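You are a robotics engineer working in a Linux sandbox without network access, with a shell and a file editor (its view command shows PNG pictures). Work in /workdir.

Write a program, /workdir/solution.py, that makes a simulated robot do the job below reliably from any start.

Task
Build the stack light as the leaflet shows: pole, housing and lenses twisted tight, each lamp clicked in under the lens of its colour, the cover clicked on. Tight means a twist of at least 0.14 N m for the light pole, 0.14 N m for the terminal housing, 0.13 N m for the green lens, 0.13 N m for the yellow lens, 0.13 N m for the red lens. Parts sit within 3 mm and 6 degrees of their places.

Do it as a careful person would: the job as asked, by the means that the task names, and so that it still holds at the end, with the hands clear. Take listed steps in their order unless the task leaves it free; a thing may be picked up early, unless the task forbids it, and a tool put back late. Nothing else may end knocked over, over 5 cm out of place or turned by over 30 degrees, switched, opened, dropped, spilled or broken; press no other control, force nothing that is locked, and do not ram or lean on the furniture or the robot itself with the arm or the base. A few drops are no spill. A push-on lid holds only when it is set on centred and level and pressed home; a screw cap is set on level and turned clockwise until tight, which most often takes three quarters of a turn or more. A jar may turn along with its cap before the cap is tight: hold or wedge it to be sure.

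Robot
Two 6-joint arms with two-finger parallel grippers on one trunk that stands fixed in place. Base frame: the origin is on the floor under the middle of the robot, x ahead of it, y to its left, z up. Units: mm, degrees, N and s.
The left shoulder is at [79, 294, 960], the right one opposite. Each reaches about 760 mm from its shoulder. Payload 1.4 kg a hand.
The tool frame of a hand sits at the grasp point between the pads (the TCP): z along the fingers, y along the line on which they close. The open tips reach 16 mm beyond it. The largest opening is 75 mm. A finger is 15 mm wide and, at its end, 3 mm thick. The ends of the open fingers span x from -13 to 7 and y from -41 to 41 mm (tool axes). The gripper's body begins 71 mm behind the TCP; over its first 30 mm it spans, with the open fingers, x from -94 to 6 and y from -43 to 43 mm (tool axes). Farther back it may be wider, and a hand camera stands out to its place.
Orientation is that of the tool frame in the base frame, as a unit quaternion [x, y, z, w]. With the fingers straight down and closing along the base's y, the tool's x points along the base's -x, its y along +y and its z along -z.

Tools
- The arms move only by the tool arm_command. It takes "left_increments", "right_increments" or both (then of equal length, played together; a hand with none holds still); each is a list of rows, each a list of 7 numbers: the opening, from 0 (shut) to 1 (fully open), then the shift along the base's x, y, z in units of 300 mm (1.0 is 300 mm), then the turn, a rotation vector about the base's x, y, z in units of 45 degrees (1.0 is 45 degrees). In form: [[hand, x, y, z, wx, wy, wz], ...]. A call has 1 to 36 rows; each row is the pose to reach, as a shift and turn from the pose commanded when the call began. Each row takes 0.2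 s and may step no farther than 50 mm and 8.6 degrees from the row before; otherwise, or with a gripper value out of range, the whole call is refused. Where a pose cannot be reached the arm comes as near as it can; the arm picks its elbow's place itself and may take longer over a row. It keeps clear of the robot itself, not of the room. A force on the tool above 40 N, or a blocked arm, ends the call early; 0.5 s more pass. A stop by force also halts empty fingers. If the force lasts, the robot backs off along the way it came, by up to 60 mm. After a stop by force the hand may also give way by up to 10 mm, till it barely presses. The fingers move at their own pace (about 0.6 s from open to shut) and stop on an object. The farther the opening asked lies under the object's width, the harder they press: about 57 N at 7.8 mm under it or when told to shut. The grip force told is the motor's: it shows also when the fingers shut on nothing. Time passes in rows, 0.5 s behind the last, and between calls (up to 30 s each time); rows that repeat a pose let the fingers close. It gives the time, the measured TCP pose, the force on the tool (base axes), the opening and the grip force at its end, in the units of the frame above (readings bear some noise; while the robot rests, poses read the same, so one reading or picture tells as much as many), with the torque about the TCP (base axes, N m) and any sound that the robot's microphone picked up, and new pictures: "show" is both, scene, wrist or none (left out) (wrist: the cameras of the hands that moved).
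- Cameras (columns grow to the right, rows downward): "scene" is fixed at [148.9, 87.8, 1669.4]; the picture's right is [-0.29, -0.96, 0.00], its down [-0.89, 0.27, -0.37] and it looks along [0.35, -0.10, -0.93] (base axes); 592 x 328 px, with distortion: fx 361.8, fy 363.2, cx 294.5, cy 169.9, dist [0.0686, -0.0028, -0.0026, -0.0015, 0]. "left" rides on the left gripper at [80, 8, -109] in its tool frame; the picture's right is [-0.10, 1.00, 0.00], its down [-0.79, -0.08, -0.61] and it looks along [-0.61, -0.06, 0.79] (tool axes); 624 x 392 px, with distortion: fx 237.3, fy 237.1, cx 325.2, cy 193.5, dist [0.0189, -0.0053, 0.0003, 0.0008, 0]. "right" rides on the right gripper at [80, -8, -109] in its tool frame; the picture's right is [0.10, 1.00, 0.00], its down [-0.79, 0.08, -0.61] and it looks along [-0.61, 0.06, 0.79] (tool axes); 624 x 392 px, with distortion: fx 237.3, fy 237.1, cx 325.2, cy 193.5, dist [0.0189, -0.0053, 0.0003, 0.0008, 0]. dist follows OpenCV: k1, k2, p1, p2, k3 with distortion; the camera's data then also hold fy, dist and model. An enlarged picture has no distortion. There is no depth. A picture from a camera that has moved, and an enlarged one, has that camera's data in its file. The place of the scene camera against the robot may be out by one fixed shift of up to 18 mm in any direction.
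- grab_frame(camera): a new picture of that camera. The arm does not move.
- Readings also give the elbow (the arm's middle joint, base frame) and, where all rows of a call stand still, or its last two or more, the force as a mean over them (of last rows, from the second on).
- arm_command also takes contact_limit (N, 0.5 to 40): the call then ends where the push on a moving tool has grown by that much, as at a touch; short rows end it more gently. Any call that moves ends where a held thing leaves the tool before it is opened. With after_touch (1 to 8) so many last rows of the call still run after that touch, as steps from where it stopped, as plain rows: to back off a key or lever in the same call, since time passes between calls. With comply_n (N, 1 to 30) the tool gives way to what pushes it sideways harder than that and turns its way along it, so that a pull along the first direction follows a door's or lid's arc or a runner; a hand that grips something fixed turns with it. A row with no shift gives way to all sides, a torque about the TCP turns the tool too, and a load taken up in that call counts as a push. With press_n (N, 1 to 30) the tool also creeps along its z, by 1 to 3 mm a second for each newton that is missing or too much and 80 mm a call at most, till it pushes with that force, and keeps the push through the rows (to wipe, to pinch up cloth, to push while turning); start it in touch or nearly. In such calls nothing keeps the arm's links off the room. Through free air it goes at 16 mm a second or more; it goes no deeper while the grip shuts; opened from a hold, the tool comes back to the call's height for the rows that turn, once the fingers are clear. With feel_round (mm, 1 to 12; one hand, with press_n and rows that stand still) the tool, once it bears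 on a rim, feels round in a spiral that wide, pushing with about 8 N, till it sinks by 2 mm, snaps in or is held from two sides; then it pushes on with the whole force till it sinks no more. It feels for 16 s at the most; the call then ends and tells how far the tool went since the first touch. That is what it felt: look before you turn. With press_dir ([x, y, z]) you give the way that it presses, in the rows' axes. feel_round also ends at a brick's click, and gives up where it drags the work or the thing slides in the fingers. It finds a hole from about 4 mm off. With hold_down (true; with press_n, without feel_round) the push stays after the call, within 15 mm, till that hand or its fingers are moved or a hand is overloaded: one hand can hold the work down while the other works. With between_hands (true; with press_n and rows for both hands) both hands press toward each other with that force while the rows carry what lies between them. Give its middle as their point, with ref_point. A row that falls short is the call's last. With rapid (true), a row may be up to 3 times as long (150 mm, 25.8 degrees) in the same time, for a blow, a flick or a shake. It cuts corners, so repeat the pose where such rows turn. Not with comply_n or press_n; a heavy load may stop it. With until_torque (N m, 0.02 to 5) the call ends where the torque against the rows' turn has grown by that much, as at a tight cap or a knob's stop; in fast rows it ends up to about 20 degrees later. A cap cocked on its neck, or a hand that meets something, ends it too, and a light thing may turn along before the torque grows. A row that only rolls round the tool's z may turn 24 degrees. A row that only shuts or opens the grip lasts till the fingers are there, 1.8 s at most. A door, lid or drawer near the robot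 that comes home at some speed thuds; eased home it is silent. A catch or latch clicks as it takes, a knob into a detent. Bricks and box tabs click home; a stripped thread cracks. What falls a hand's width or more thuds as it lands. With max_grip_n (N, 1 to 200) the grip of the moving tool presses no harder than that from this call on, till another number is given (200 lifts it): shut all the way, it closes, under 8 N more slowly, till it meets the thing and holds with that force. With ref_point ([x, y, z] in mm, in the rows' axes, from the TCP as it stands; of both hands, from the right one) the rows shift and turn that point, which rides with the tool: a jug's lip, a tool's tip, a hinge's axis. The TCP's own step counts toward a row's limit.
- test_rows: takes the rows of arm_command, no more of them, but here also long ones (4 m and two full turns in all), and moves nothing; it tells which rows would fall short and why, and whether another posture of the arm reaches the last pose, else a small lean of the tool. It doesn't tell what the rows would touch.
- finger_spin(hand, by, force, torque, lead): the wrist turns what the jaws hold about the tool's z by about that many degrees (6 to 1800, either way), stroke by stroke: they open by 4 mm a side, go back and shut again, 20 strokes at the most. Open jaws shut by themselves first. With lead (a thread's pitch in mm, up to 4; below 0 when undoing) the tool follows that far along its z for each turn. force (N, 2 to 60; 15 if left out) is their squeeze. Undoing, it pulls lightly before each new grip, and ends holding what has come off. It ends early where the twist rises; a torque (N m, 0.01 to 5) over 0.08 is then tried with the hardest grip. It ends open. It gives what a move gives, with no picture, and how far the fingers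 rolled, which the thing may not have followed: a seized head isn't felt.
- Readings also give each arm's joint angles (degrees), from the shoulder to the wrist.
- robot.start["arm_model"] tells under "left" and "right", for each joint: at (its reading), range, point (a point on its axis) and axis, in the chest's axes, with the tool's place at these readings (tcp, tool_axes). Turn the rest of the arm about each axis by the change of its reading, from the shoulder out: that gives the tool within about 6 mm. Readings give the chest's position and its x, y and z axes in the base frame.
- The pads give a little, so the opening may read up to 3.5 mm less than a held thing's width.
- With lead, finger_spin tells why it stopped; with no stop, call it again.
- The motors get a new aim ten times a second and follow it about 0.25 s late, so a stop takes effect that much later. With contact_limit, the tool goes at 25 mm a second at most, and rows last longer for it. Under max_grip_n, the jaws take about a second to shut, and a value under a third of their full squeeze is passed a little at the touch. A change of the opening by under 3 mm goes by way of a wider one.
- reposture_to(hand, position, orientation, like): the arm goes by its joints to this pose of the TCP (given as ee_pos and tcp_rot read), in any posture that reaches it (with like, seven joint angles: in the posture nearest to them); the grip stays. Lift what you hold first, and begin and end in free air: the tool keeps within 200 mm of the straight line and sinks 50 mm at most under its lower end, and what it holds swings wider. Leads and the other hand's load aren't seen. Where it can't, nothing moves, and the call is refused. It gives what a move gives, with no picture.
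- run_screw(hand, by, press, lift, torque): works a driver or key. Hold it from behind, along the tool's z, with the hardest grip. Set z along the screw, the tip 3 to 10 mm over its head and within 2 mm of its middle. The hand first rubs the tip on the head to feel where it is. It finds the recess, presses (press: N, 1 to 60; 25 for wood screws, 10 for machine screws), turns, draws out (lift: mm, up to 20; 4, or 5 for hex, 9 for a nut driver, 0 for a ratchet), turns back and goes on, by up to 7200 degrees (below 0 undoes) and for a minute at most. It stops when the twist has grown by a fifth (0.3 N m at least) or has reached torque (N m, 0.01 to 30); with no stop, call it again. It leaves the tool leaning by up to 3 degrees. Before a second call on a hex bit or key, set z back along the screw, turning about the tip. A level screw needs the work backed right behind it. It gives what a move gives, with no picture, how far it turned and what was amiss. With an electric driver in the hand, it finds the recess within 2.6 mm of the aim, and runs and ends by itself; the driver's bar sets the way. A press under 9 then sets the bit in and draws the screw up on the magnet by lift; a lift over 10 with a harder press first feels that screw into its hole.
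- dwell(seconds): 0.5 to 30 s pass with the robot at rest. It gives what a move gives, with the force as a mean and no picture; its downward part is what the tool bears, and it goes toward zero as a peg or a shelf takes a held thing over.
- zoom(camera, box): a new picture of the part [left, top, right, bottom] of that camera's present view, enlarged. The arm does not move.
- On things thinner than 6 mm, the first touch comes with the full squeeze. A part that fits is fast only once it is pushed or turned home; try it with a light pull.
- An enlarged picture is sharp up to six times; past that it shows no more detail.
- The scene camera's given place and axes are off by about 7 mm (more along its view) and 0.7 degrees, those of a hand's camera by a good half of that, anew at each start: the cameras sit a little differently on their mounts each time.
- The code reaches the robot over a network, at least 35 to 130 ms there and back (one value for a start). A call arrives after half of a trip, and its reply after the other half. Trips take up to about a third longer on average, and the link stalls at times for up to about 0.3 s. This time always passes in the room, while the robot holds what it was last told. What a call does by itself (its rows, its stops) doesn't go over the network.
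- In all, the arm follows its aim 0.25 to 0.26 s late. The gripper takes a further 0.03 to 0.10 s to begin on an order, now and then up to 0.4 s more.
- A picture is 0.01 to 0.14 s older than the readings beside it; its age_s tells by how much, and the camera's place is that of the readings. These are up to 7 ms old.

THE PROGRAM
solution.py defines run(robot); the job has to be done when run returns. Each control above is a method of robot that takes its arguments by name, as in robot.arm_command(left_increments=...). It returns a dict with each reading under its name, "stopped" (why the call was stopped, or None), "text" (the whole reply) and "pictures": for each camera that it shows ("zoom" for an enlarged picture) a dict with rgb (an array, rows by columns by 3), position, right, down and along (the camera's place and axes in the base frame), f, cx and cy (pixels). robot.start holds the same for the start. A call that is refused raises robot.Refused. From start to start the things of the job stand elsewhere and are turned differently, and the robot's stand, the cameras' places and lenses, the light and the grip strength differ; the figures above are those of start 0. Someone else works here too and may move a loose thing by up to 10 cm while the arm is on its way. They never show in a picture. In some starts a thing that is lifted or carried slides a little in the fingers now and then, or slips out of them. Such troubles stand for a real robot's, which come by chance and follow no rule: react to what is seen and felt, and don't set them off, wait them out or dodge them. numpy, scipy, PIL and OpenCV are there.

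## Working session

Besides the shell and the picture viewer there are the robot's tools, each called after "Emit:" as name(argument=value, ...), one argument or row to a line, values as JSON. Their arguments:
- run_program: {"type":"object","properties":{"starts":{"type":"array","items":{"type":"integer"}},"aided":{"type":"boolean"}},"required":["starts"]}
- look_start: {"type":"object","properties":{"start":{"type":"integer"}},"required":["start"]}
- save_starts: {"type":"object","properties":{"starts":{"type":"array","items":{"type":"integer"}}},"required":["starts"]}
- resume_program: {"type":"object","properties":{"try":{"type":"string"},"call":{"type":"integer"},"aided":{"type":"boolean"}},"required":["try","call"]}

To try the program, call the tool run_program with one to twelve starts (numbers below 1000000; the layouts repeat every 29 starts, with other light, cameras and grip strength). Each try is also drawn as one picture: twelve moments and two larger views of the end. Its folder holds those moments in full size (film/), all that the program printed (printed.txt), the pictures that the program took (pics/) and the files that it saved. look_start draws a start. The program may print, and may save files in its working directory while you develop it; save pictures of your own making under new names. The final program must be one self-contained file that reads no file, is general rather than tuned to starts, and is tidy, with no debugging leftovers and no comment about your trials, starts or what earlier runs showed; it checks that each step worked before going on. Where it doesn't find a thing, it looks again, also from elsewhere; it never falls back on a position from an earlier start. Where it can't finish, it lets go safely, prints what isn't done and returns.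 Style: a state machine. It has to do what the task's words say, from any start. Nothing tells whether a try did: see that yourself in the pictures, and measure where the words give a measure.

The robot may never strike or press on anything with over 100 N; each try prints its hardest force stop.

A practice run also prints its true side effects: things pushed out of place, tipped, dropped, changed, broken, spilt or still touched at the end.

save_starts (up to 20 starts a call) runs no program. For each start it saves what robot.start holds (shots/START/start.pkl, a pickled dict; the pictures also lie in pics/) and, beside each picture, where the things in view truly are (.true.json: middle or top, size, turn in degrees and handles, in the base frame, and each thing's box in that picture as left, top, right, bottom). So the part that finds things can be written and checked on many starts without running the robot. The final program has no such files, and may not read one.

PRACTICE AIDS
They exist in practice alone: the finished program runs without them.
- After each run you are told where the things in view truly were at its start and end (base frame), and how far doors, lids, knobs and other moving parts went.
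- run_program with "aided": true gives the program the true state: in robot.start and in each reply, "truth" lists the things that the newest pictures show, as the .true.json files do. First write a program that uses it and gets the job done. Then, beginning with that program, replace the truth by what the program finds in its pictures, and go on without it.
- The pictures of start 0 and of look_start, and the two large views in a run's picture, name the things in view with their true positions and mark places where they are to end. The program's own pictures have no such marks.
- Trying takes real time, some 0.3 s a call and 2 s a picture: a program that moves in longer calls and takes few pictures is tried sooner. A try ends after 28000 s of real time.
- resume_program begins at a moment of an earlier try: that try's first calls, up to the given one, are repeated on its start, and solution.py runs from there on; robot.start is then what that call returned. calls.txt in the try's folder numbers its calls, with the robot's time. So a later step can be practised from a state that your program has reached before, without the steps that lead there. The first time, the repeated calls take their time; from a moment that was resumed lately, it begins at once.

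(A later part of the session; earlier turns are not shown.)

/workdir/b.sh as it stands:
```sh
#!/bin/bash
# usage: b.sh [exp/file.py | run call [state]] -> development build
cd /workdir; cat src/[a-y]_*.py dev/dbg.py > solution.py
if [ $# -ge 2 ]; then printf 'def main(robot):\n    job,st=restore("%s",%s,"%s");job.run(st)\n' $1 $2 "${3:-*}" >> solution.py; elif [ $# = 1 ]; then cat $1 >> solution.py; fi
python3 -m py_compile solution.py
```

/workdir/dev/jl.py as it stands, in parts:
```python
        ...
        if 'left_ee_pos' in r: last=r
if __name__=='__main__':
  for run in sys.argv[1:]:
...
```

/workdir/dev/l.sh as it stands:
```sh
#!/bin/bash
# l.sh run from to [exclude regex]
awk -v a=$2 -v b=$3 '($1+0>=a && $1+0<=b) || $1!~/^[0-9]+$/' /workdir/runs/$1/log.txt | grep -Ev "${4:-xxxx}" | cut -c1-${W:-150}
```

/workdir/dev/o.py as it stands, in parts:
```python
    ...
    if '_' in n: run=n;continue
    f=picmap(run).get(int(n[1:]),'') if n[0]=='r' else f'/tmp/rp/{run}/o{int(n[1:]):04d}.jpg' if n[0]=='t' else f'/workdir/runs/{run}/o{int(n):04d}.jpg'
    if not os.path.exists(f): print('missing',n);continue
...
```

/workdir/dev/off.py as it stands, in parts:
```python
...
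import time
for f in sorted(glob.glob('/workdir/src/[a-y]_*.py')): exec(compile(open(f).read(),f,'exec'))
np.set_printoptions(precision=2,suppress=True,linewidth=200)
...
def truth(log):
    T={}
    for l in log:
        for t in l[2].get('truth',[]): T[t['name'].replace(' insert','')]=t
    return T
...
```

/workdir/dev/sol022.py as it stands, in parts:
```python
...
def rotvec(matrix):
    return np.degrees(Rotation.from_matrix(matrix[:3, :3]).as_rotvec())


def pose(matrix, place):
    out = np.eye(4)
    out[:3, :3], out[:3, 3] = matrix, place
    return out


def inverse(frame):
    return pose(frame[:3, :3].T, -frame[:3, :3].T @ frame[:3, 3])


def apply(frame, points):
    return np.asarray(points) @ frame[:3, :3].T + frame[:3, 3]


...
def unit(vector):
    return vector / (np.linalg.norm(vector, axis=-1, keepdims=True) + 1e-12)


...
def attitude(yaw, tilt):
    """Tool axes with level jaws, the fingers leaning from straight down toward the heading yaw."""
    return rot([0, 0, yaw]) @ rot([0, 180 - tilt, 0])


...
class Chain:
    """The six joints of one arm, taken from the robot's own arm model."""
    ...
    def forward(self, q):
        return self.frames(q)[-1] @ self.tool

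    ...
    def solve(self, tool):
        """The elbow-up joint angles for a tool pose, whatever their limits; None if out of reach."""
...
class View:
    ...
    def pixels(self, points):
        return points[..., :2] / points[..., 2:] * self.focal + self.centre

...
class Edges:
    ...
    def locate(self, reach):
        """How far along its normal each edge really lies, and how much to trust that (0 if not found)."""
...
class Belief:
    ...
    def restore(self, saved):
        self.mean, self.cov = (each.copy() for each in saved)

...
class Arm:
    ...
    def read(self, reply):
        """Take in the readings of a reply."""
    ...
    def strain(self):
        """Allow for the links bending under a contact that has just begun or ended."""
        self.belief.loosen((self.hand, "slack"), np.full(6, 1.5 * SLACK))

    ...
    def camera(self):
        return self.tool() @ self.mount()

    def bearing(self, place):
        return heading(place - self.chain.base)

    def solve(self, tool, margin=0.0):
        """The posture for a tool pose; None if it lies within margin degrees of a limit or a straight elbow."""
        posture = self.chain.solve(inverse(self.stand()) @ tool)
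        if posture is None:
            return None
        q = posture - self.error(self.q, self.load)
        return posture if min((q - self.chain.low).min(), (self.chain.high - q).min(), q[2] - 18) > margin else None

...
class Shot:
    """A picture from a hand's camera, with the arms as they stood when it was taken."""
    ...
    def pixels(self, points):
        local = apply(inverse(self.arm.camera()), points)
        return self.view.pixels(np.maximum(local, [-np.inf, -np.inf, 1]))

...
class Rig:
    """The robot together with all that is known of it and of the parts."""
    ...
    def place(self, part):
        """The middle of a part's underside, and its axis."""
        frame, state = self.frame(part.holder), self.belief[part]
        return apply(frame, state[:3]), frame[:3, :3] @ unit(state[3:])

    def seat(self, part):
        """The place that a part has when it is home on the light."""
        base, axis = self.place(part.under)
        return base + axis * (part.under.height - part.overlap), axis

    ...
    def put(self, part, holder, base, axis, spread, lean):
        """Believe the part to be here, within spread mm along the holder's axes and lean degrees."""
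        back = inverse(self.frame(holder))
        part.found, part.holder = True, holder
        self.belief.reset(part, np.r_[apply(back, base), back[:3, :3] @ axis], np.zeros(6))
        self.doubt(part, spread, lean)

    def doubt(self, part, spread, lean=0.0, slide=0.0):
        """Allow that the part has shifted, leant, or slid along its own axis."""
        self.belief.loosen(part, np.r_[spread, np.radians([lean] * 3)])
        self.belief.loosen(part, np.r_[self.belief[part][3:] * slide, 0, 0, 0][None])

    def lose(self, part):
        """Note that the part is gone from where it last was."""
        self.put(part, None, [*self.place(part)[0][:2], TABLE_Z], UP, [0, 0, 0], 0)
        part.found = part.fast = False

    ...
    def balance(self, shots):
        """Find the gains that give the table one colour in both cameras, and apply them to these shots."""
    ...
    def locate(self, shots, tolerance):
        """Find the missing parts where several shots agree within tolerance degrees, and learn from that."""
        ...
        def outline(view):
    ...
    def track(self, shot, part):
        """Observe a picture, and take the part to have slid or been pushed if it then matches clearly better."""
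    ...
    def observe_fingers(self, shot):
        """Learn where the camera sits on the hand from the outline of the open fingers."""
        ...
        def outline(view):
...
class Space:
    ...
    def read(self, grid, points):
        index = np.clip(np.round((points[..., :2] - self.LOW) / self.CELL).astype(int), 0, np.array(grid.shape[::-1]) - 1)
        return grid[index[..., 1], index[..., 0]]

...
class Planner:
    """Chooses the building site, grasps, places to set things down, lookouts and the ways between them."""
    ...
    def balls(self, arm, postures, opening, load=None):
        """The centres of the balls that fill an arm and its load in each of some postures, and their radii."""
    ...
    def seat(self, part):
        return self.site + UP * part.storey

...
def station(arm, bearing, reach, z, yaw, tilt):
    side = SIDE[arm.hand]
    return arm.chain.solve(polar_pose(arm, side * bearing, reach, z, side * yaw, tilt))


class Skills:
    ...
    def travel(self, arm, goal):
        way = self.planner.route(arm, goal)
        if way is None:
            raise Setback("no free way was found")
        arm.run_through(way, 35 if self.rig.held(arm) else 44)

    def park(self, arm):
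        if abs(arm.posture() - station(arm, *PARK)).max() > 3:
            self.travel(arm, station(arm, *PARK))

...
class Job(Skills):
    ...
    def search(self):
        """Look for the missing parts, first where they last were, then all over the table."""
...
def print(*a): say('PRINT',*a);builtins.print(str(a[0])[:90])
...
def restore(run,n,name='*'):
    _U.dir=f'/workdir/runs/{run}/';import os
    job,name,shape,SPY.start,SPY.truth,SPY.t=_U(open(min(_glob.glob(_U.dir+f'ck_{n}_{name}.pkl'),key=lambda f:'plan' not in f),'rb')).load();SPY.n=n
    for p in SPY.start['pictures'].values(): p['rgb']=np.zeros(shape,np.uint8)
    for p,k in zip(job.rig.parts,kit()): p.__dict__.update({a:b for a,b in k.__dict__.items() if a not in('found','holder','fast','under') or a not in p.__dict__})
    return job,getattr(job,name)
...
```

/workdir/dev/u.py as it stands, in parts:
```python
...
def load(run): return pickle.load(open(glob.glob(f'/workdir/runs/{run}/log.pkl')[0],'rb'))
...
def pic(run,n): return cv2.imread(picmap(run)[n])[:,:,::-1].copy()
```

View /workdir/dev/v.png

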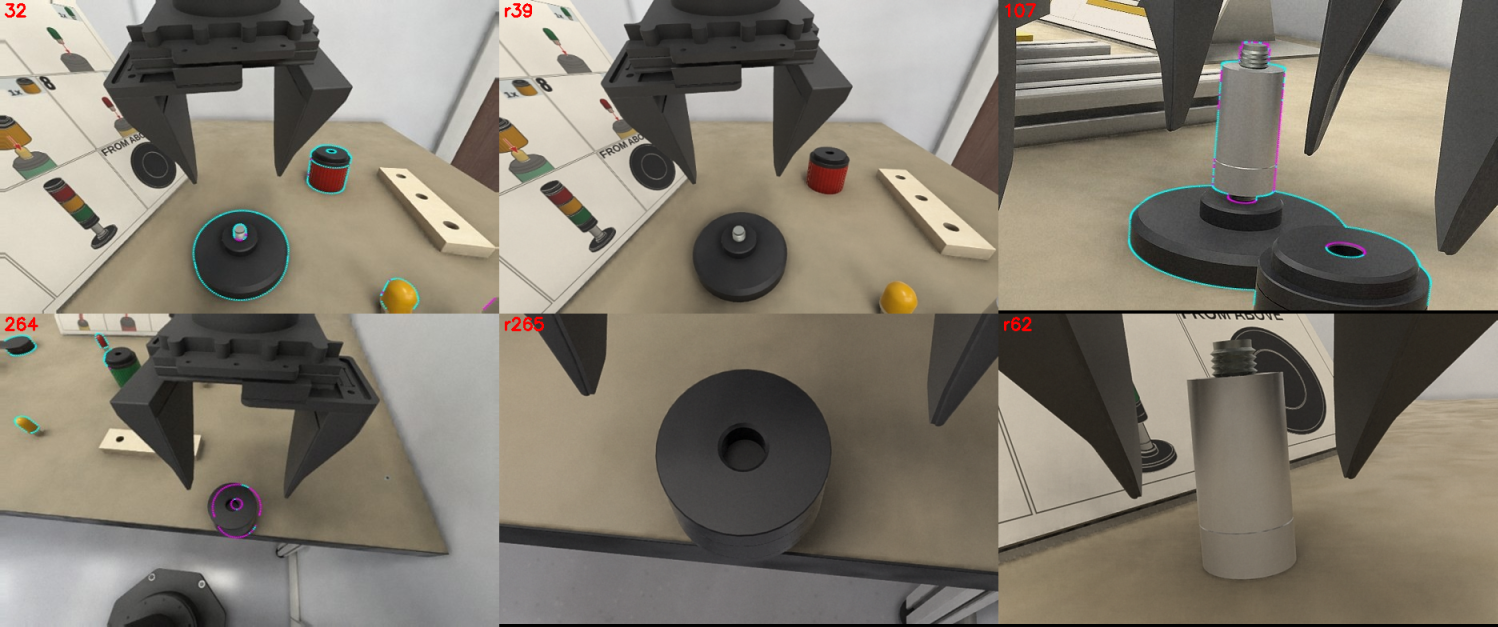

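```bash
cd /workdir/dev; W=260 ./l.sh 022_start7 64 71; grep -h turn ../runs/022_start{0,4,9}/log.txt | cut -c1-120 | head -75; python3 - <<'E'
from u import *
L=load('022_start7')
for n in (67,68,69,70,96,97):
    r=L[n][2];print(n,L[n][0],list(L[n][1])[0],r.get('left_joint angles'),r.get('right_joint angles'),r.get('right_ee_pos'),r.get('left_ee_pos'))
L=load('022_start3')
for n in (40,41,42,43,44,45):
    r=L[n][2];print(n,L[n][0],r.get('left_joint angles'),r.get('left_ee_pos'),r.get('left_contact_force'),np.round(np.array(L[n][1].get('left_increments',[[0]*7]))[-1]*[1,300,300,300,45,45,45],1))
E
```

```text
65 140s STATE set_on P  F1 P2 H2 g2 G1 y3 Y3 r2 R3 C2
67 144s obs right x1.0 F0.99 P0.71 g1.00 G0.97 y1.00 R0.98 C1.00
67 144s obs right x1.0 F0.99 P0.71 g1.00 G0.97 y1.00 R0.98 C1.00
68 144s obs right x2.5 F1.00 P0.72 g1.00 G0.88 Y1.00 r0.70 R0.97 C1.00
68 144s obs right x2.5 F1.00 P0.73 g1.00 G0.88 Y1.00 r0.70 R0.97 C1.00
68 144s inhand [13.68  0.11 34.48 -0.42  0.   -0.91]
69 151s REPLY ["left hand out of reach, approached as far as the arm can: row 25 (row 25: the arm would meet the robot's body; short by 17.0 mm and 2.0 degrees)"]
70 152s PRINT set_on (light pole): a pose was out of reach
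70 152s STATE recover P  F1 P1 H2 g2 G1 y3 Y3 r2 R3 C2
71 153s STATE plan P  F1 P1 H2 g2 G1 y3 Y3 r2 R3 C2
71 153s STATE set_down P  F1 P1 H2 g2 G1 y3 Y3 r2 R3 C2
78 154s turn 0.02 [0.09 0.12 0.14 0.13 0.12 0.14 0.17] [-0.33 -0.12  0.04] [-0.6  1.4 11.1]
94 189s turn 0.04 [0.07 0.09 0.1  0.11 0.11 0.09 0.12] [-0.2  -0.08  0.05] [ 0.3  0.6 10.9]
110 224s turn 0.02 [0.11 0.12 0.1  0.14 0.12 0.14 0.18] [-0.35 -0.26  0.05] [-1.2  2.1 10.9]
126 259s turn 0.0 [0.16 0.15 0.13 0.13 0.14 0.18 0.17] [-0.29 -0.01  0.04] [-0.1  1.7 11.1]
142 295s turn 0.02 [0.13 0.15 0.11 0.12 0.14 0.17 0.13] [-0.33 -0.16  0.06] [-1.5  1.3 10.3]
153 320s turn 0.04 [0.28 0.58] [0.12 0.05 0.45] [-0.2 -1.7  8.9]
228 468s turn 0.01 [0.14 0.14 0.09 0.12 0.15 0.16 0.12] [-0.11 -0.05  0.02] [ 1.   0.6 10.6]
244 503s turn 0.0 [0.15 0.18 0.15 0.16 0.13 0.17 0.18] [-0.15 -0.18  0.01] [ 0.   0.8 10.8]
260 538s turn 0.02 [0.12 0.12 0.12 0.12 0.17 0.17 0.19] [-0.51 -0.25  0.03] [-0.2  1.1  9.3]
276 573s turn 0.03 [0.09 0.13 0.09 0.08 0.1  0.11 0.11] [-0.01  0.04  0.05] [ 0.  -0.2  9.7]
292 608s turn 0.02 [0.15 0.14 0.11 0.11 0.16 0.17 0.16] [-0.06 -0.05  0.03] [ 0.2  0.8 11. ]
303 633s turn 0.01 [0.26 0.68] [0.14 0.13 0.51] [-0.3  0.1 10.8]
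435 929s turn 0.0 [0.1  0.12 0.25 0.69] [ 0.   -0.21  0.43] [-0.1 -0.4 12.2]
553 1152s turn 0.0 [0.07 0.12 0.24 0.64] [ 0.05 -0.13  0.53] [-0.4  0.3 11. ]
679 1401s turn 0.0 [0.16 0.17 0.27 0.79] [ 0.01 -0.05  0.68] [ 0.7  0.2 12.2]
101 191s turn 0.04 [0.14 0.17 0.15 0.19 0.19 0.23 0.18] [-0.24 -0.21  0.08] [-1.7  1.6 11.3]
118 229s turn 0.03 [0.18 0.17 0.16 0.17 0.16 0.17 0.15] [-0.15 -0.13  0.03] [-0.3  0.5 10.2]
134 263s turn 0.01 [0.18 0.18 0.17 0.18 0.21 0.19 0.22] [-0.22 -0.34  0.03] [-1.8  1.5 10.8]
150 298s turn 0.06 [0.07 0.11 0.13 0.15 0.12 0.14 0.18] [-0.24 -0.2   0.05] [-2.   1.2 12.1]
166 332s turn 0.04 [0.16 0.21 0.17 0.16 0.17 0.2  0.17] [-0.23 -0.28  0.04] [-0.7  1.  12.4]
178 360s turn 0.03 [0.33 0.61] [ 0.03 -0.05  0.46] [-0.9 -1.8  9.3]
241 476s turn 0.05 [0.12 0.13 0.13 0.14 0.15 0.16 0.23] [-0.12 -0.41  0.07] [-2.3  0.5 11.6]
257 510s turn 0.04 [0.14 0.15 0.17 0.19 0.2  0.22 0.21] [-0.26 -0.4   0.06] [-1.8  1.4 10. ]
282 553s turn 0.02 [0.14 0.16 0.2  0.15 0.18 0.26 0.21] [-0.2  -0.32  0.05] [-0.7  1.1 11.1]
299 591s turn 0.03 [0.11 0.16 0.16 0.16 0.18 0.14 0.2 ] [-0.1  -0.45  0.08] [-2.5  0.4 11.6]
315 625s turn 0.07 [0.09 0.14 0.15 0.16 0.17 0.17 0.19] [-0.25 -0.41  0.11] [-1.8  0.8 12.7]
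326 649s turn 0.03 [0.32 0.61] [ 0.1  -0.05  0.43] [-1.  -1.2  9.2]
528 1045s turn 0.05 [0.12 0.14 0.27 0.74] [ 0.   -0.09  0.6 ] [-0.7 -0.5 11. ]
664 1298s turn 0.09 [0.06 0.08 0.21 0.72] [ 0.06 -0.05  0.64] [ 0.4 -0.3 12.3]
758 1463s turn 0.07 [0.03 0.05 0.17 0.7  0.66] [ 0.04 -0.11  0.55] [-0.3  0.2 11. ]
83 172s turn 0.06 [0.08 0.09 0.05 0.08 0.12 0.08 0.1 ] [-0.1   0.    0.02] [ 0.3  0.7 10.3]
99 207s turn 0.05 [0.08 0.11 0.08 0.11 0.1  0.1  0.12] [-0.26 -0.13  0.02] [-0.5 -0.3 11.7]
116 246s turn 0.04 [0.13 0.1  0.09 0.1  0.1  0.1  0.18] [-0.33 -0.22  0.05] [-0.1  0.4 12.1]
133 285s turn 0.06 [0.08 0.09 0.07 0.09 0.09 0.11 0.13] [-0.28 -0.04  0.05] [-0.9  0.8 11.4]
148 317s turn 0.03 [0.1  0.05 0.08 0.09 0.1  0.13 0.15] [-0.16  0.06  0.05] [ 2.   0.4 11.3]
158 338s turn 0.05 [0.25 0.64] [0.   0.07 0.51] [ 0.7  0.3 10.2]
213 435s turn 0.05 [0.11 0.09 0.1  0.11 0.08 0.15 0.15] [-0.22 -0.06  0.04] [ 0.2  1.3 11.3]
229 470s turn 0.05 [0.09 0.09 0.09 0.1  0.1  0.11 0.17] [-0.33 -0.28  0.04] [-0.4  0.6 10.3]
244 502s turn 0.04 [0.08 0.1  0.09 0.09 0.13 0.16 0.14] [-0.16 -0.02  0.07] [ 0.1  1.5 11.8]
259 534s turn 0.05 [0.12 0.1  0.09 0.08 0.1  0.12 0.09] [-0.22  0.05  0.06] [ 0.7  1.3 11. ]
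275 569s turn 0.09 [0.1  0.07 0.05 0.07 0.06 0.1  0.07] [-0.15 -0.11  0.06] [-0.5  0.7 12.1]
287 597s turn 0.05 [0.26 0.59] [0.26 0.21 0.44] [ 1.2 -0.6 11.2]
392 792s turn 0.04 [0.15 0.1  0.23 0.73] [ 0.13 -0.23  0.58] [-1.1 -0.9 10.6]
480 937s turn 0.06 [0.04 0.08 0.17 0.72 0.42] [-0.12 -0.41  0.25] [-1.5  2.3 10.5]
626 1208s turn 0.06 [0.08 0.07 0.21 0.66] [-0.02 -0.05  0.55] [ 0.2 -0.9 13.1]
67 grab_frame camera None None None None
68 zoom camera None None None None
69 arm_command left_increments [98.4, -9.9, 0.0, 103.7, 73.7, 119.8, 68.0] [46.3, 5.8, 0.0, 125.8, 20.9, 89.3, 1.7] [293.9, -50.4, 871.6] [69.0, 37.1, 1027.2]
70 reposture_to hand [98.3, -9.8, 0.0, 103.7, 73.7, 120.0, 68.2] [46.3, 5.8, 0.0, 125.8, 20.9, 89.3, 1.7] [294.0, -50.5, 871.6] [69.8, 37.1, 1026.9]
96 zoom camera None None None None
97 arm_command left_increments [98.6, -9.8, 0.0, 103.8, 73.7, 120.0, 68.3] [46.0, 5.8, 0.0, 125.7, 21.1, 89.5, 2.0] [295.1, -52.1, 871.7] [68.6, 37.5, 1026.5]
40 arm_command [25.3, 70.6, 0.0, 52.9, 8.6, 90.6, 1.1] [652.7, 21.1, 768.2] [-2.9, 1.6, -0.9] [0. 0. 0. 0. 0. 0. 0.]
41 arm_command [25.3, 70.6, 0.0, 52.9, 8.6, 90.6, 1.1] [652.9, 20.8, 768.5] [0.7, -0.8, 0.4] [  0.   32.5 -16.8  73.3  -5.  -10.8  -0. ]
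42 reposture_to [25.3, 70.6, 0.0, 53.0, 8.6, 90.6, 1.1] [652.8, 21.1, 768.2] [0.8, -1.1, -0.7] [0 0 0 0 0 0 0]
43 arm_command [25.2, 70.6, 0.0, 52.9, 8.6, 90.6, 1.1] [653.2, 21.6, 768.5] [1.7, -1.2, 0.7] [  0.   34.8 -16.2  77.   -5.2 -11.    0. ]
44 reposture_to [25.2, 70.6, 0.0, 52.9, 8.6, 90.6, 1.1] [653.0, 21.5, 768.3] [1.3, 0.4, 0.3] [0 0 0 0 0 0 0]
45 arm_command [23.8, 52.6, 0.0, 78.4, 8.6, 90.5, 1.0] [587.9, 68.4, 793.4] [1.3, -0.6, -6.7] [  0.  -41.5  36.9  73.4  -0.3  -0.3   1.4]
```

```bash
cd /workdir; cat > exp/x3.py <<'E'
def main(robot):
    job,st=restore("022_start7",71,"plan");rig=job.rig;arm=rig.arms[0];pl=job.planner;R=robot._r
    job.park(arm);job.travel(rig.arms[1],station(rig.arms[1],40,300,1060,0,30))
    rng=np.random.default_rng(0);out=[];start=arm.chain.forward(arm.aim)
    while len(out)<500:
        p=rng.uniform([-60,-150,880],[260,150,1300]);T=pose(attitude(arm.bearing(p)+rng.uniform(-80,80),rng.uniform(-10,50)),p)
        q=arm.chain.solve(T)
        if q is None or (q<arm.chain.low+3).any() or (q>arm.chain.high-3).any() or q[2]<25: continue
        qs=np.linspace(arm.aim,q,31)[1:]
        inc=[np.r_[1,(g-start)[:3,3]/300,rotvec(g@inverse(start))/45].tolist() for g in arm.chain.forward(qs)]
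        try: t=R.test_rows(left_increments=inc)['text']
        except R.Refused as e: continue
        out.append((qs,t))
    pickle.dump(out,open('probe.pkl','wb'))
E
./b.sh exp/x3.py
```

```text
(no output)
```

Emit:
resume_program(
  try="022_start7",
  call=71,
)

```text
start 7: the program ran to its end; ended at 192 s after 502 calls; force stops 0; side effects: light pole is still touched; picture: runs/024_start7/film.png
truly, at the start (base frame, mm): light foot middle [571.0, -124.0, 754.0], turned 39.0 degrees; light pole middle [438.0, 93.0, 769.0], turned 31.0 degrees; terminal housing middle [455.0, 229.0, 760.0], turned -125.0 degrees; green lamp insert middle [479.0, -12.0, 757.0], turned 8.0 degrees; green lens middle [365.0, 47.0, 766.0], turned -84.0 degrees; yellow lamp insert middle [452.0, -229.0, 757.0], turned 97.0 degrees; yellow lens middle [564.0, 144.0, 766.0], turned 173.0 degrees; red lamp insert middle [387.0, 114.0, 757.0], turned 129.0 degrees; red lens middle [622.0, 82.0, 766.0], turned 63.0 degrees; top cover middle [268.0, 212.0, 747.0], turned 150.0 degrees; lamp holder middle [417.0, -113.0, 747.0], turned -45.0 degrees; guard post middle [151.0, 319.0, 755.0], turned -45.0 degrees; stack light leaflet middle [608.0, 328.0, 873.0], turned -42.0 degrees; guard post middle [99.0, 363.0, 755.0], turned -45.0 degrees
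truly, at the end (base frame, mm): light foot middle [301.0, -59.0, 754.0], turned 77.0 degrees; light pole middle [305.0, -495.0, 1053.0], turned -53.0 degrees; terminal housing middle [455.0, 229.0, 760.0], turned -125.0 degrees; green lamp insert middle [479.0, -12.0, 757.0], turned 8.0 degrees; green lens middle [365.0, 47.0, 766.0], turned -84.0 degrees; yellow lamp insert middle [452.0, -229.0, 757.0], turned 97.0 degrees; yellow lens middle [564.0, 144.0, 766.0], turned 173.0 degrees; red lamp insert middle [387.0, 114.0, 757.0], turned 129.0 degrees; red lens middle [622.0, 82.0, 766.0], turned 63.0 degrees; top cover middle [268.0, 212.0, 747.0], turned 150.0 degrees; stack light leaflet middle [608.0, 328.0, 873.0], turned -42.0 degrees; guard post middle [151.0, 319.0, 755.0], turned -45.0 degrees; guard post middle [99.0, 363.0, 755.0], turned -45.0 degrees; door middle [192.0, -899.0, 999.0], turned to 0.0 degrees (shut 0.0, open 100.0)
truly, parts that move: door turns from 0 (shut) to 100 (open) degrees: 0 at the start, 0 to 0 on the way, 0 at the end
```

```bash
cd /workdir/dev; cat > t18.py <<'E'
from u import *
import sol022 as S,re,collections
from scipy.optimize import differential_evolution
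np.set_printoptions(precision=1,suppress=True,linewidth=200)
P=pickle.load(open(glob.glob('/workdir/runs/024*/probe.pkl')[0],'rb'));ch=S.Chain(load('022_start7')[0][2],'left');print(ch.low,ch.high)
class A: chain=ch;stand=staticmethod(lambda:np.eye(4))
ok=[];bad=[]
for qs,t in P:
    m=re.search(r'row (\d+): ([^;]*)',t)
    if not m: ok.append(qs[-1])
    elif 'body' in m[2]: k=int(m[1])-1;bad.append(qs[k]);ok.append(qs[k-1])
print(len(ok),len(bad),collections.Counter(re.sub(r'[\d.]+','',t)[:80] for _,t in P).most_common(4))
C,r=S.Planner.balls(None,A,ok+bad,75);y=np.r_[np.zeros(len(ok)),np.ones(len(bad))]
def box(x,w,z): d=np.stack([C[...,0]-x,abs(C[...,1])-w,C[...,2]-z],-1);return (np.linalg.norm(np.maximum(d,0),axis=-1)+np.minimum(d.max(-1),0)-r).min(1)
def gap(p): return np.minimum(box(*p[:3]),box(*p[3:]))
f=lambda p:np.logaddexp(0,gap(p)*(2*y-1)/5).sum()
s=differential_evolution(f,[(-50,120),(0,200),(900,1800),(100,200),(300,400),(840,1000)],seed=0,maxiter=60);g=gap(s.x);print(s.x,s.fun,np.sort(g[y==1])[-12:],np.sort(g[y==0])[:12])
E
python3 t18.py
```

```text
[-148.  -88.    2.  -88.    2. -118.] [173. 118. 175.  88. 178. 118.]
499 126 [('every row is in reach', 373), ("left hand would fall short: row , ,  (row : the arm would meet the robot's body;", 28), ("left hand would fall short: row  (row : the arm would meet the robot's body; sho", 27), ("left hand would fall short: row , , ,  (row : the arm would meet the robot's bod", 26)]
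[ -25.    21.1 1251.4  162.1  371.3  859.1] 151.3229015567669 [ 6.4  7.1  7.5  7.9  8.1  8.8  9.6 11.5 35.4 53.6 72.6 79.1] [-16.  -11.6 -11.1  -8.6  -7.5  -7.4  -6.7  -5.6  -5.   -3.6  -3.5  -3.3]
```

```bash
cd /workdir/dev; cat >> t18.py <<'E'
sh=box(162,371,859);Q=np.array(ok+bad)
for i in np.flatnonzero((y==1)&(sh>15)):
    k=np.argmin(np.hypot(C[i,:,0]+45,C[i,:,1])-r);print(Q[i],ch.forward(Q[i])[:3,3],C[i,k],r[k],round(g[i]))
E
python3 t18.py | tail -n +4 | sort -t' ' -k1 | awk '{print $NF, $0}' | sort -n | tail -9
```

```text
8 [ 91.3 -25.8 105.3  59.9  83.5  -8. ] [  41.3   42.3 1090.7] [  -7.1   38.3 1203. ] 17.0 8
8 [ 91.6  30.8  78.1  61.  100.7  50.4] [  45.8 -121.5  919.8] [ -35.8  -49.6 1015.4] 21.0 8
9 [ 86.8  -8.9 126.5  43.9  79.6 -31.2] [ 67.5  34.9 919.6] [   0.7   14.1 1019.9] 17.0 9
10 [ 83.5   7.8  88.7  70.9  59.2 -64.9] [  48.   -43.2 1017.8] [   1.6  -17.5 1127.9] 17.0 10
11 [ 89.6  27.8  76.6  67.7 102.2  60. ] [  60.9 -107.1  945.7] [ -33.4  -53.6 1041.5] 21.0 11
35 [113.1 -31.7 137.7  53.9  62.1 -52. ] [-57.5 144.4 942.7] [ -24.4  101.5 1126.4] 45.0 35
54 [ 73.8   5.4 103.4  74.7  45.2 -94.9] [ 57.2   1.2 978. ] [  48.    15.6 1091.1] 17.0 54
73 [ 49.8 -41.2 142.1  44.6  90.6  -0.7] [189.6 150.4 948.2] [ 128.6  150.  1013. ] 17.0 73
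79 [ 77.  -43.8 142.2  45.5  98.9   9.7] [121.7 114.9 954.9] [  87.3   74.2 1065. ] 17.0 79
```

```bash
cd /workdir/dev; cat > rec.py <<'E'
"""rec.py frozen_module run... : replay a run with the code that made it, and record the rig-level operations"""
from u import *
import importlib,os,io
S=importlib.import_module(sys.argv[1]);OPS=[];depth=[0]
class Done(BaseException): pass
class Mock:
    class Refused(Exception): pass
    def __init__(s,run): s.run=run;s.L=load(run);s.start=s.L[0][2];s.n=0
    def __getattr__(s,name):
        def f(**k):
            s.n+=1
            if s.n not in s.L or s.L[s.n][0]!=name: raise Done
            r=s.L[s.n][2]
            if r is None: raise s.Refused()
            return {**r,'n':s.n,'pictures':{c:{**p,'n':s.n,'rgb':pic(s.run,s.n)} for c,p in r['pictures'].items()}}
        return f
def wrap(cls,name,enc):
    g=getattr(cls,name)
    def f(self,*a,**k):
        if not depth[0]: OPS.append((M.n,name,enc(self,*a,**k)))
        depth[0]+=1
        try: return g(self,*a,**k)
        finally: depth[0]-=1
    setattr(cls,name,f)
nm=lambda p:getattr(p,'name',getattr(p,'hand',None))
def mk(s,arm,p): s.id=(p.get('n',0),arm.hand);return s.id
wrap(S.Rig,'__init__',lambda s,r:None);wrap(S.Shot,'__init__',mk)
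wrap(S.Arm,'read',lambda s,r:(s.hand,s.press));wrap(S.Arm,'strain',lambda s:s.hand)
wrap(S.Rig,'doubt',lambda s,p,*a:(p.name,a));wrap(S.Rig,'lose',lambda s,p:p.name)
wrap(S.Rig,'put',lambda s,p,h,b,ax,*a:(p.name,nm(h),b,ax,a))
wrap(S.Rig,'track',lambda s,sh,p:(sh.id,nm(p)));wrap(S.Rig,'locate',lambda s,sh,*a:([x.id for x in sh],a))
wrap(S.Rig,'balance',lambda s,sh:[x.id for x in sh]);wrap(S.Rig,'observe_fingers',lambda s,sh:sh.id)
S.trace=lambda k,*a:OPS.append((M.n,'state',a[1].__name__)) if k=='state' else None;S.print=lambda *a:None
for run in sys.argv[2:]:
    OPS.clear();M=Mock(run)
    try: S.main(M)
    except Done: pass
    print(run,M.n,max(M.L));pickle.dump(OPS,open(f'/workdir/runs/{run}/ops.pkl','wb'))
E
export OMP_NUM_THREADS=1 OPENBLAS_NUM_THREADS=1; time (python3 rec.py sol022 022_start{0,1,2,3,4} & python3 rec.py sol022 022_start{5,6,7,8,9}; wait)
```

```text
022_start0 725 725
022_start1 167 167
022_start2 755 755
022_start3 803 803
022_start4 812 812
022_start5 467 467
022_start6 757 757
022_start7 245 245
022_start8 825 825
022_start9 668 668
real	7m54.009s
user	14m21.822s
sys	0m1.404s
```

```bash
cd /workdir/dev; cat > rp.py <<'E'
"""rp.py tag run[:from-to]... : open-loop replay of the recorded rig operations with the present sources"""
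from u import *
import os,types
np.set_printoptions(precision=2,suppress=True,linewidth=200,legacy='1.25')
def module():
    S=types.ModuleType('S');exec(compile(''.join(open(f).read() for f in sorted(glob.glob('/workdir/src/[a-y]_*.py')))+os.environ.get('PATCH',''),'S','exec'),S.__dict__);return S
def short(p):
    n=getattr(p,'name',p);return {'light foot':'F','light pole':'P','terminal housing':'H','top cover':'C'}.get(n) or (n[0].upper() if 'lens' in n else n[0])
def replay(S,run,stop=1e9,hook=None):
    L=load(run);OPS=pickle.load(open(f'/workdir/runs/{run}/ops.pkl','rb'));os.makedirs(f'/tmp/rp/{run}',exist_ok=True)
    rig=S.Rig(types.SimpleNamespace(start=L[0][2]));N={p.name:p for p in rig.parts}|{a.hand:a for a in rig.arms}|{None:None};shots={};out=[];cur={};truth={};state=''
    def trace(kind,*a):
        if kind=='observe': cur['obs']=a
        if kind=='JUMP': cur['jump']=a
    S.trace=trace
    for n,op,a in OPS:
        if n>stop: break
        for t in (L[n][2] or {}).get('truth',[]): truth[t['name'].replace(' insert','')]=t
        if op=='state': state=a
        elif op=='__init__' and a:
            p=L[0][2]['pictures'][a[1]] if a[0]==0 else {**list(L[n][2]['pictures'].values())[0],'rgb':pic(run,n)};shots[a]=S.Shot(N[a[1]],p)
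            for k in [k for k in shots if k[0]<n-40]: del shots[k]
        elif op=='read': N[a[0]].press=a[1];N[a[0]].read(L[n][2])
        elif op=='strain': N[a].strain()
        elif op=='doubt': rig.doubt(N[a[0]],*a[1])
        elif op=='lose': rig.lose(N[a])
        elif op=='balance': rig.balance([shots[k] for k in a])
        elif op=='observe_fingers': rig.observe_fingers(shots[a])
        elif op=='locate': rig.locate([shots[k] for k in a[0]],*a[1])
        elif op=='put':
            p,h=N[a[0]],N[a[1]];b,ax=rig.place(p)
            if h is None: b,ax=[*b[:2],740],S.UP
            elif isinstance(h,S.Part): s,ax=rig.seat(p);b=s+ax*rig.gap(p)[0]
            rig.put(p,h,b,ax,*a[4])
            if isinstance(h,S.Arm): rig.belief[p][[1,4]]=0
        elif op=='track':
            cur.clear();sh,p=shots[a[0]],N[a[1]];sc=rig.track(sh,p);_,outline,parts,_=cur['obs'];im=np.clip(sh.view.rgb,0,255).astype(np.uint8)
            for k,(e,_) in outline(sh.view).items():
                q=parts[k];d,w=e.locate(4);px=sh.view.focal/e.points[:,2].mean();sp=e.pixels-e.pixels.mean(0);outw=np.sign((sp*e.normals).sum(1));b,ax=rig.place(q)
                c=S.apply(S.inverse(sh.arm.camera()),[b,b+ax*q.height]);u=S.unit(np.diff(sh.view.pixels(c),axis=0)[0]);nn=e.normals*outw[:,None];cs=nn@u;sn=nn@[u[1],-u[0]]
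                med=lambda m:np.median((d*outw)[m&(w>0)])/px if (m&(w>0)).sum()>5 else np.nan
                t=truth.get(q.name)
                out.append(dict(run=run,n=n,state=state,part=short(q),main=q is p,hold='t' if q.holder is None else 's' if isinstance(q.holder,S.Part) else 'h' if q.holder.hand==sh.arm.hand else 'o',px=px,score=sc.get(q,np.nan),
                  side=(med(sn>.9)+med(sn<-.9))/2,top=med(cs>.7),bot=med(cs<-.7),jump=cur.get('jump') if q is p else None,err=b+ax*q.height/2-t['centre'] if t else None,gap=rig.gap(q) if q.under and q.under.found else None,z=t and t['centre'][2]))
                for pt,dd,ww in zip(e.pixels,d,w): cv2.circle(im,tuple(int(a) for a in pt*16),7,(255,0,255) if ww==0 else (0,255,255) if abs(dd)<1 else (0,0,255),-1,cv2.LINE_AA,4)
            cv2.imwrite(f'/tmp/rp/{run}/o{n:04d}.jpg',im[::-1,::-1,::-1],[1,90])
            if hook: hook(n,rig,sh,sc)
    return out,rig,shots
def one(r):
    run,_,stop=r.partition(':');return replay(module(),run,int(stop or 1e9))[0]
if __name__=='__main__':
    import multiprocessing as mp
    with mp.Pool(2) as P: out=sum(P.map(one,sys.argv[2:],1),[])
    pickle.dump(out,open(f'/tmp/rp/{sys.argv[1]}.pkl','wb'))
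E
cat > rs.py <<'E'
from u import *
import collections,warnings;warnings.simplefilter('ignore')
np.set_printoptions(precision=2,suppress=True,linewidth=200,legacy='1.25')
O=pickle.load(open(f'/tmp/rp/{sys.argv[1]}.pkl','rb'));G=collections.defaultdict(list)
for o in O:
    if o['main'] and o['px']>1.9: G[{'g':'lamp','y':'lamp','r':'lamp','G':'lens','Y':'lens','R':'lens'}.get(o['part'],o['part']),o['hold']].append(o)
for k in sorted(G):
    g=G[k];f=lambda a:[o[a] for o in g]
    print(*k,len(g),'score',np.nanpercentile(f('score'),[0,10,50]),*[f'{a} {np.nanmedian(f(a)):.2f}±{np.nanstd(f(a)):.2f}' for a in('side','top','bot')],'jumps',sum(o['jump'] is not None for o in g))
print('low:',*[f"{o['run'][9:]}/{o['n']}{o['part']}{o['score']:.2f}" for o in O if o['main'] and o['score']<.5][:70])
print('jump:',*[f"{o['run'][9:]}/{o['n']}{o['part']}{np.linalg.norm(o['jump'][3][:3]):.0f}" for o in O if o['jump']][:70])
E
export OMP_NUM_THREADS=1 OPENBLAS_NUM_THREADS=1; time python3 rp.py base 022_start{0,8,6,9,1,4}; python3 rs.py base
```

```text
C h 33 score [0.82 0.85 1.  ] side 0.08±0.08 top 0.00±0.03 bot -0.02±0.02 jumps 0
C o 28 score [0.97 0.98 0.99] side 0.10±0.03 top 0.03±0.02 bot 0.05±0.04 jumps 0
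C s 10 score [0.99 1.   1.  ] side 0.06±0.03 top 0.03±0.01 bot nan±nan jumps 0
C t 16 score [0.76 0.84 0.88] side -0.06±0.07 top -0.07±0.04 bot -0.05±0.04 jumps 0
F h 4 score [0.83 0.86 0.94] side 0.01±0.01 top -0.01±0.01 bot 0.01±0.01 jumps 0
F t 18 score [0.01 0.88 0.93] side -0.01±0.04 top -0.01±0.04 bot 0.01±0.06 jumps 0
H h 27 score [0.84 0.86 0.93] side 0.09±0.03 top -0.00±0.04 bot 0.03±0.03 jumps 0
H o 21 score [0.83 0.84 0.95] side 0.05±0.05 top -0.12±0.04 bot -0.04±0.03 jumps 0
H s 84 score [0.74 0.84 0.89] side 0.03±0.06 top -0.04±0.04 bot -0.08±0.07 jumps 0
H t 19 score [0.7  0.73 0.76] side -0.12±0.08 top -0.10±0.06 bot -0.13±0.05 jumps 1
P h 22 score [0.63 0.78 0.88] side -0.01±0.03 top -0.07±0.04 bot -0.06±0.03 jumps 0
P o 17 score [0.6  0.62 0.75] side -0.01±0.02 top nan±nan bot -0.01±0.05 jumps 0
P s 82 score [0.19 0.47 0.89] side 0.01±0.03 top -0.08±0.16 bot -0.04±0.09 jumps 1
P t 36 score [0.01 0.05 0.67] side 0.06±0.04 top -0.07±0.17 bot -0.08±0.24 jumps 0
lamp h 98 score [0.51 0.61 0.76] side -0.11±0.05 top -0.38±0.16 bot -0.04±0.04 jumps 20
lamp o 81 score [0.04 0.56 0.83] side -0.20±0.06 top 0.02±0.03 bot -0.05±0.05 jumps 0
lamp s 30 score [0.02 0.48 0.7 ] side -0.16±0.04 top -0.39±0.13 bot -0.15±0.19 jumps 7
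lamp t 73 score [0.01 0.44 0.8 ] side -0.12±0.05 top -0.28±0.11 bot -0.10±0.09 jumps 11
lens h 89 score [0.86 0.91 0.96] side 0.11±0.03 top 0.02±0.04 bot 0.02±0.03 jumps 0
lens o 67 score [0.89 0.92 0.95] side 0.10±0.04 top -0.01±0.04 bot 0.04±0.05 jumps 0
lens s 90 score [0.84 0.88 0.93] side 0.10±0.04 top -0.02±0.05 bot -0.05±0.05 jumps 0
lens t 69 score [0.01 0.78 0.86] side 0.07±0.11 top -0.10±0.16 bot -0.04±0.06 jumps 2
low: 0/346g0.45 0/349g0.04 0/561r0.42 0/568r0.46 8/32H0.00 8/121P0.41 8/138P0.46 8/155P0.49 8/492y0.34 8/500y0.04 8/509y0.08 8/510y0.01 8/525y0.46 8/557y0.02 6/58F0.01 6/124P0.19 6/128P0.28 6/143P0.34 6/158P0.38 6/173P0.37 6/188P0.33 6/219P0.48 6/399g0.47 6/487y0.48 6/560r0.40 6/571r0.44 9/73P0.44 9/89P0.49 9/407y0.47 9/433y0.47 9/488r0.27 1/62P0.01 1/80P0.23 1/92P0.05 1/110P0.05 1/128P0.01 1/143P0.05 1/158P0.09 4/91P0.49 4/337g0.42 4/390g0.49 4/401G0.20 4/416G0.01 4/425G0.01 4/432G0.10 4/542y0.30
jump: 0/319g2 0/345g2 0/348g2 0/353g1 0/492y1 0/568r0 0/570r1 0/595r1 0/610r2 8/383g1 8/386g0 8/402g1 8/551y2 8/556y2 8/633r3 8/688r2 6/370g0 6/393g2 6/461y3 6/487y0 6/581r2 6/594r2 6/620r1 9/298g2 9/314g1 9/330g1 9/333g2 9/338g1 9/417y1 9/424y2 9/427y1 9/432y1 9/497r1 9/524r2 9/541r2 4/107P0 4/192H0 4/351g0 4/379g1 4/412G5 4/423G2 4/695r2
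real	5m43.170s
user	9m22.243s
sys	0m3.358s
```

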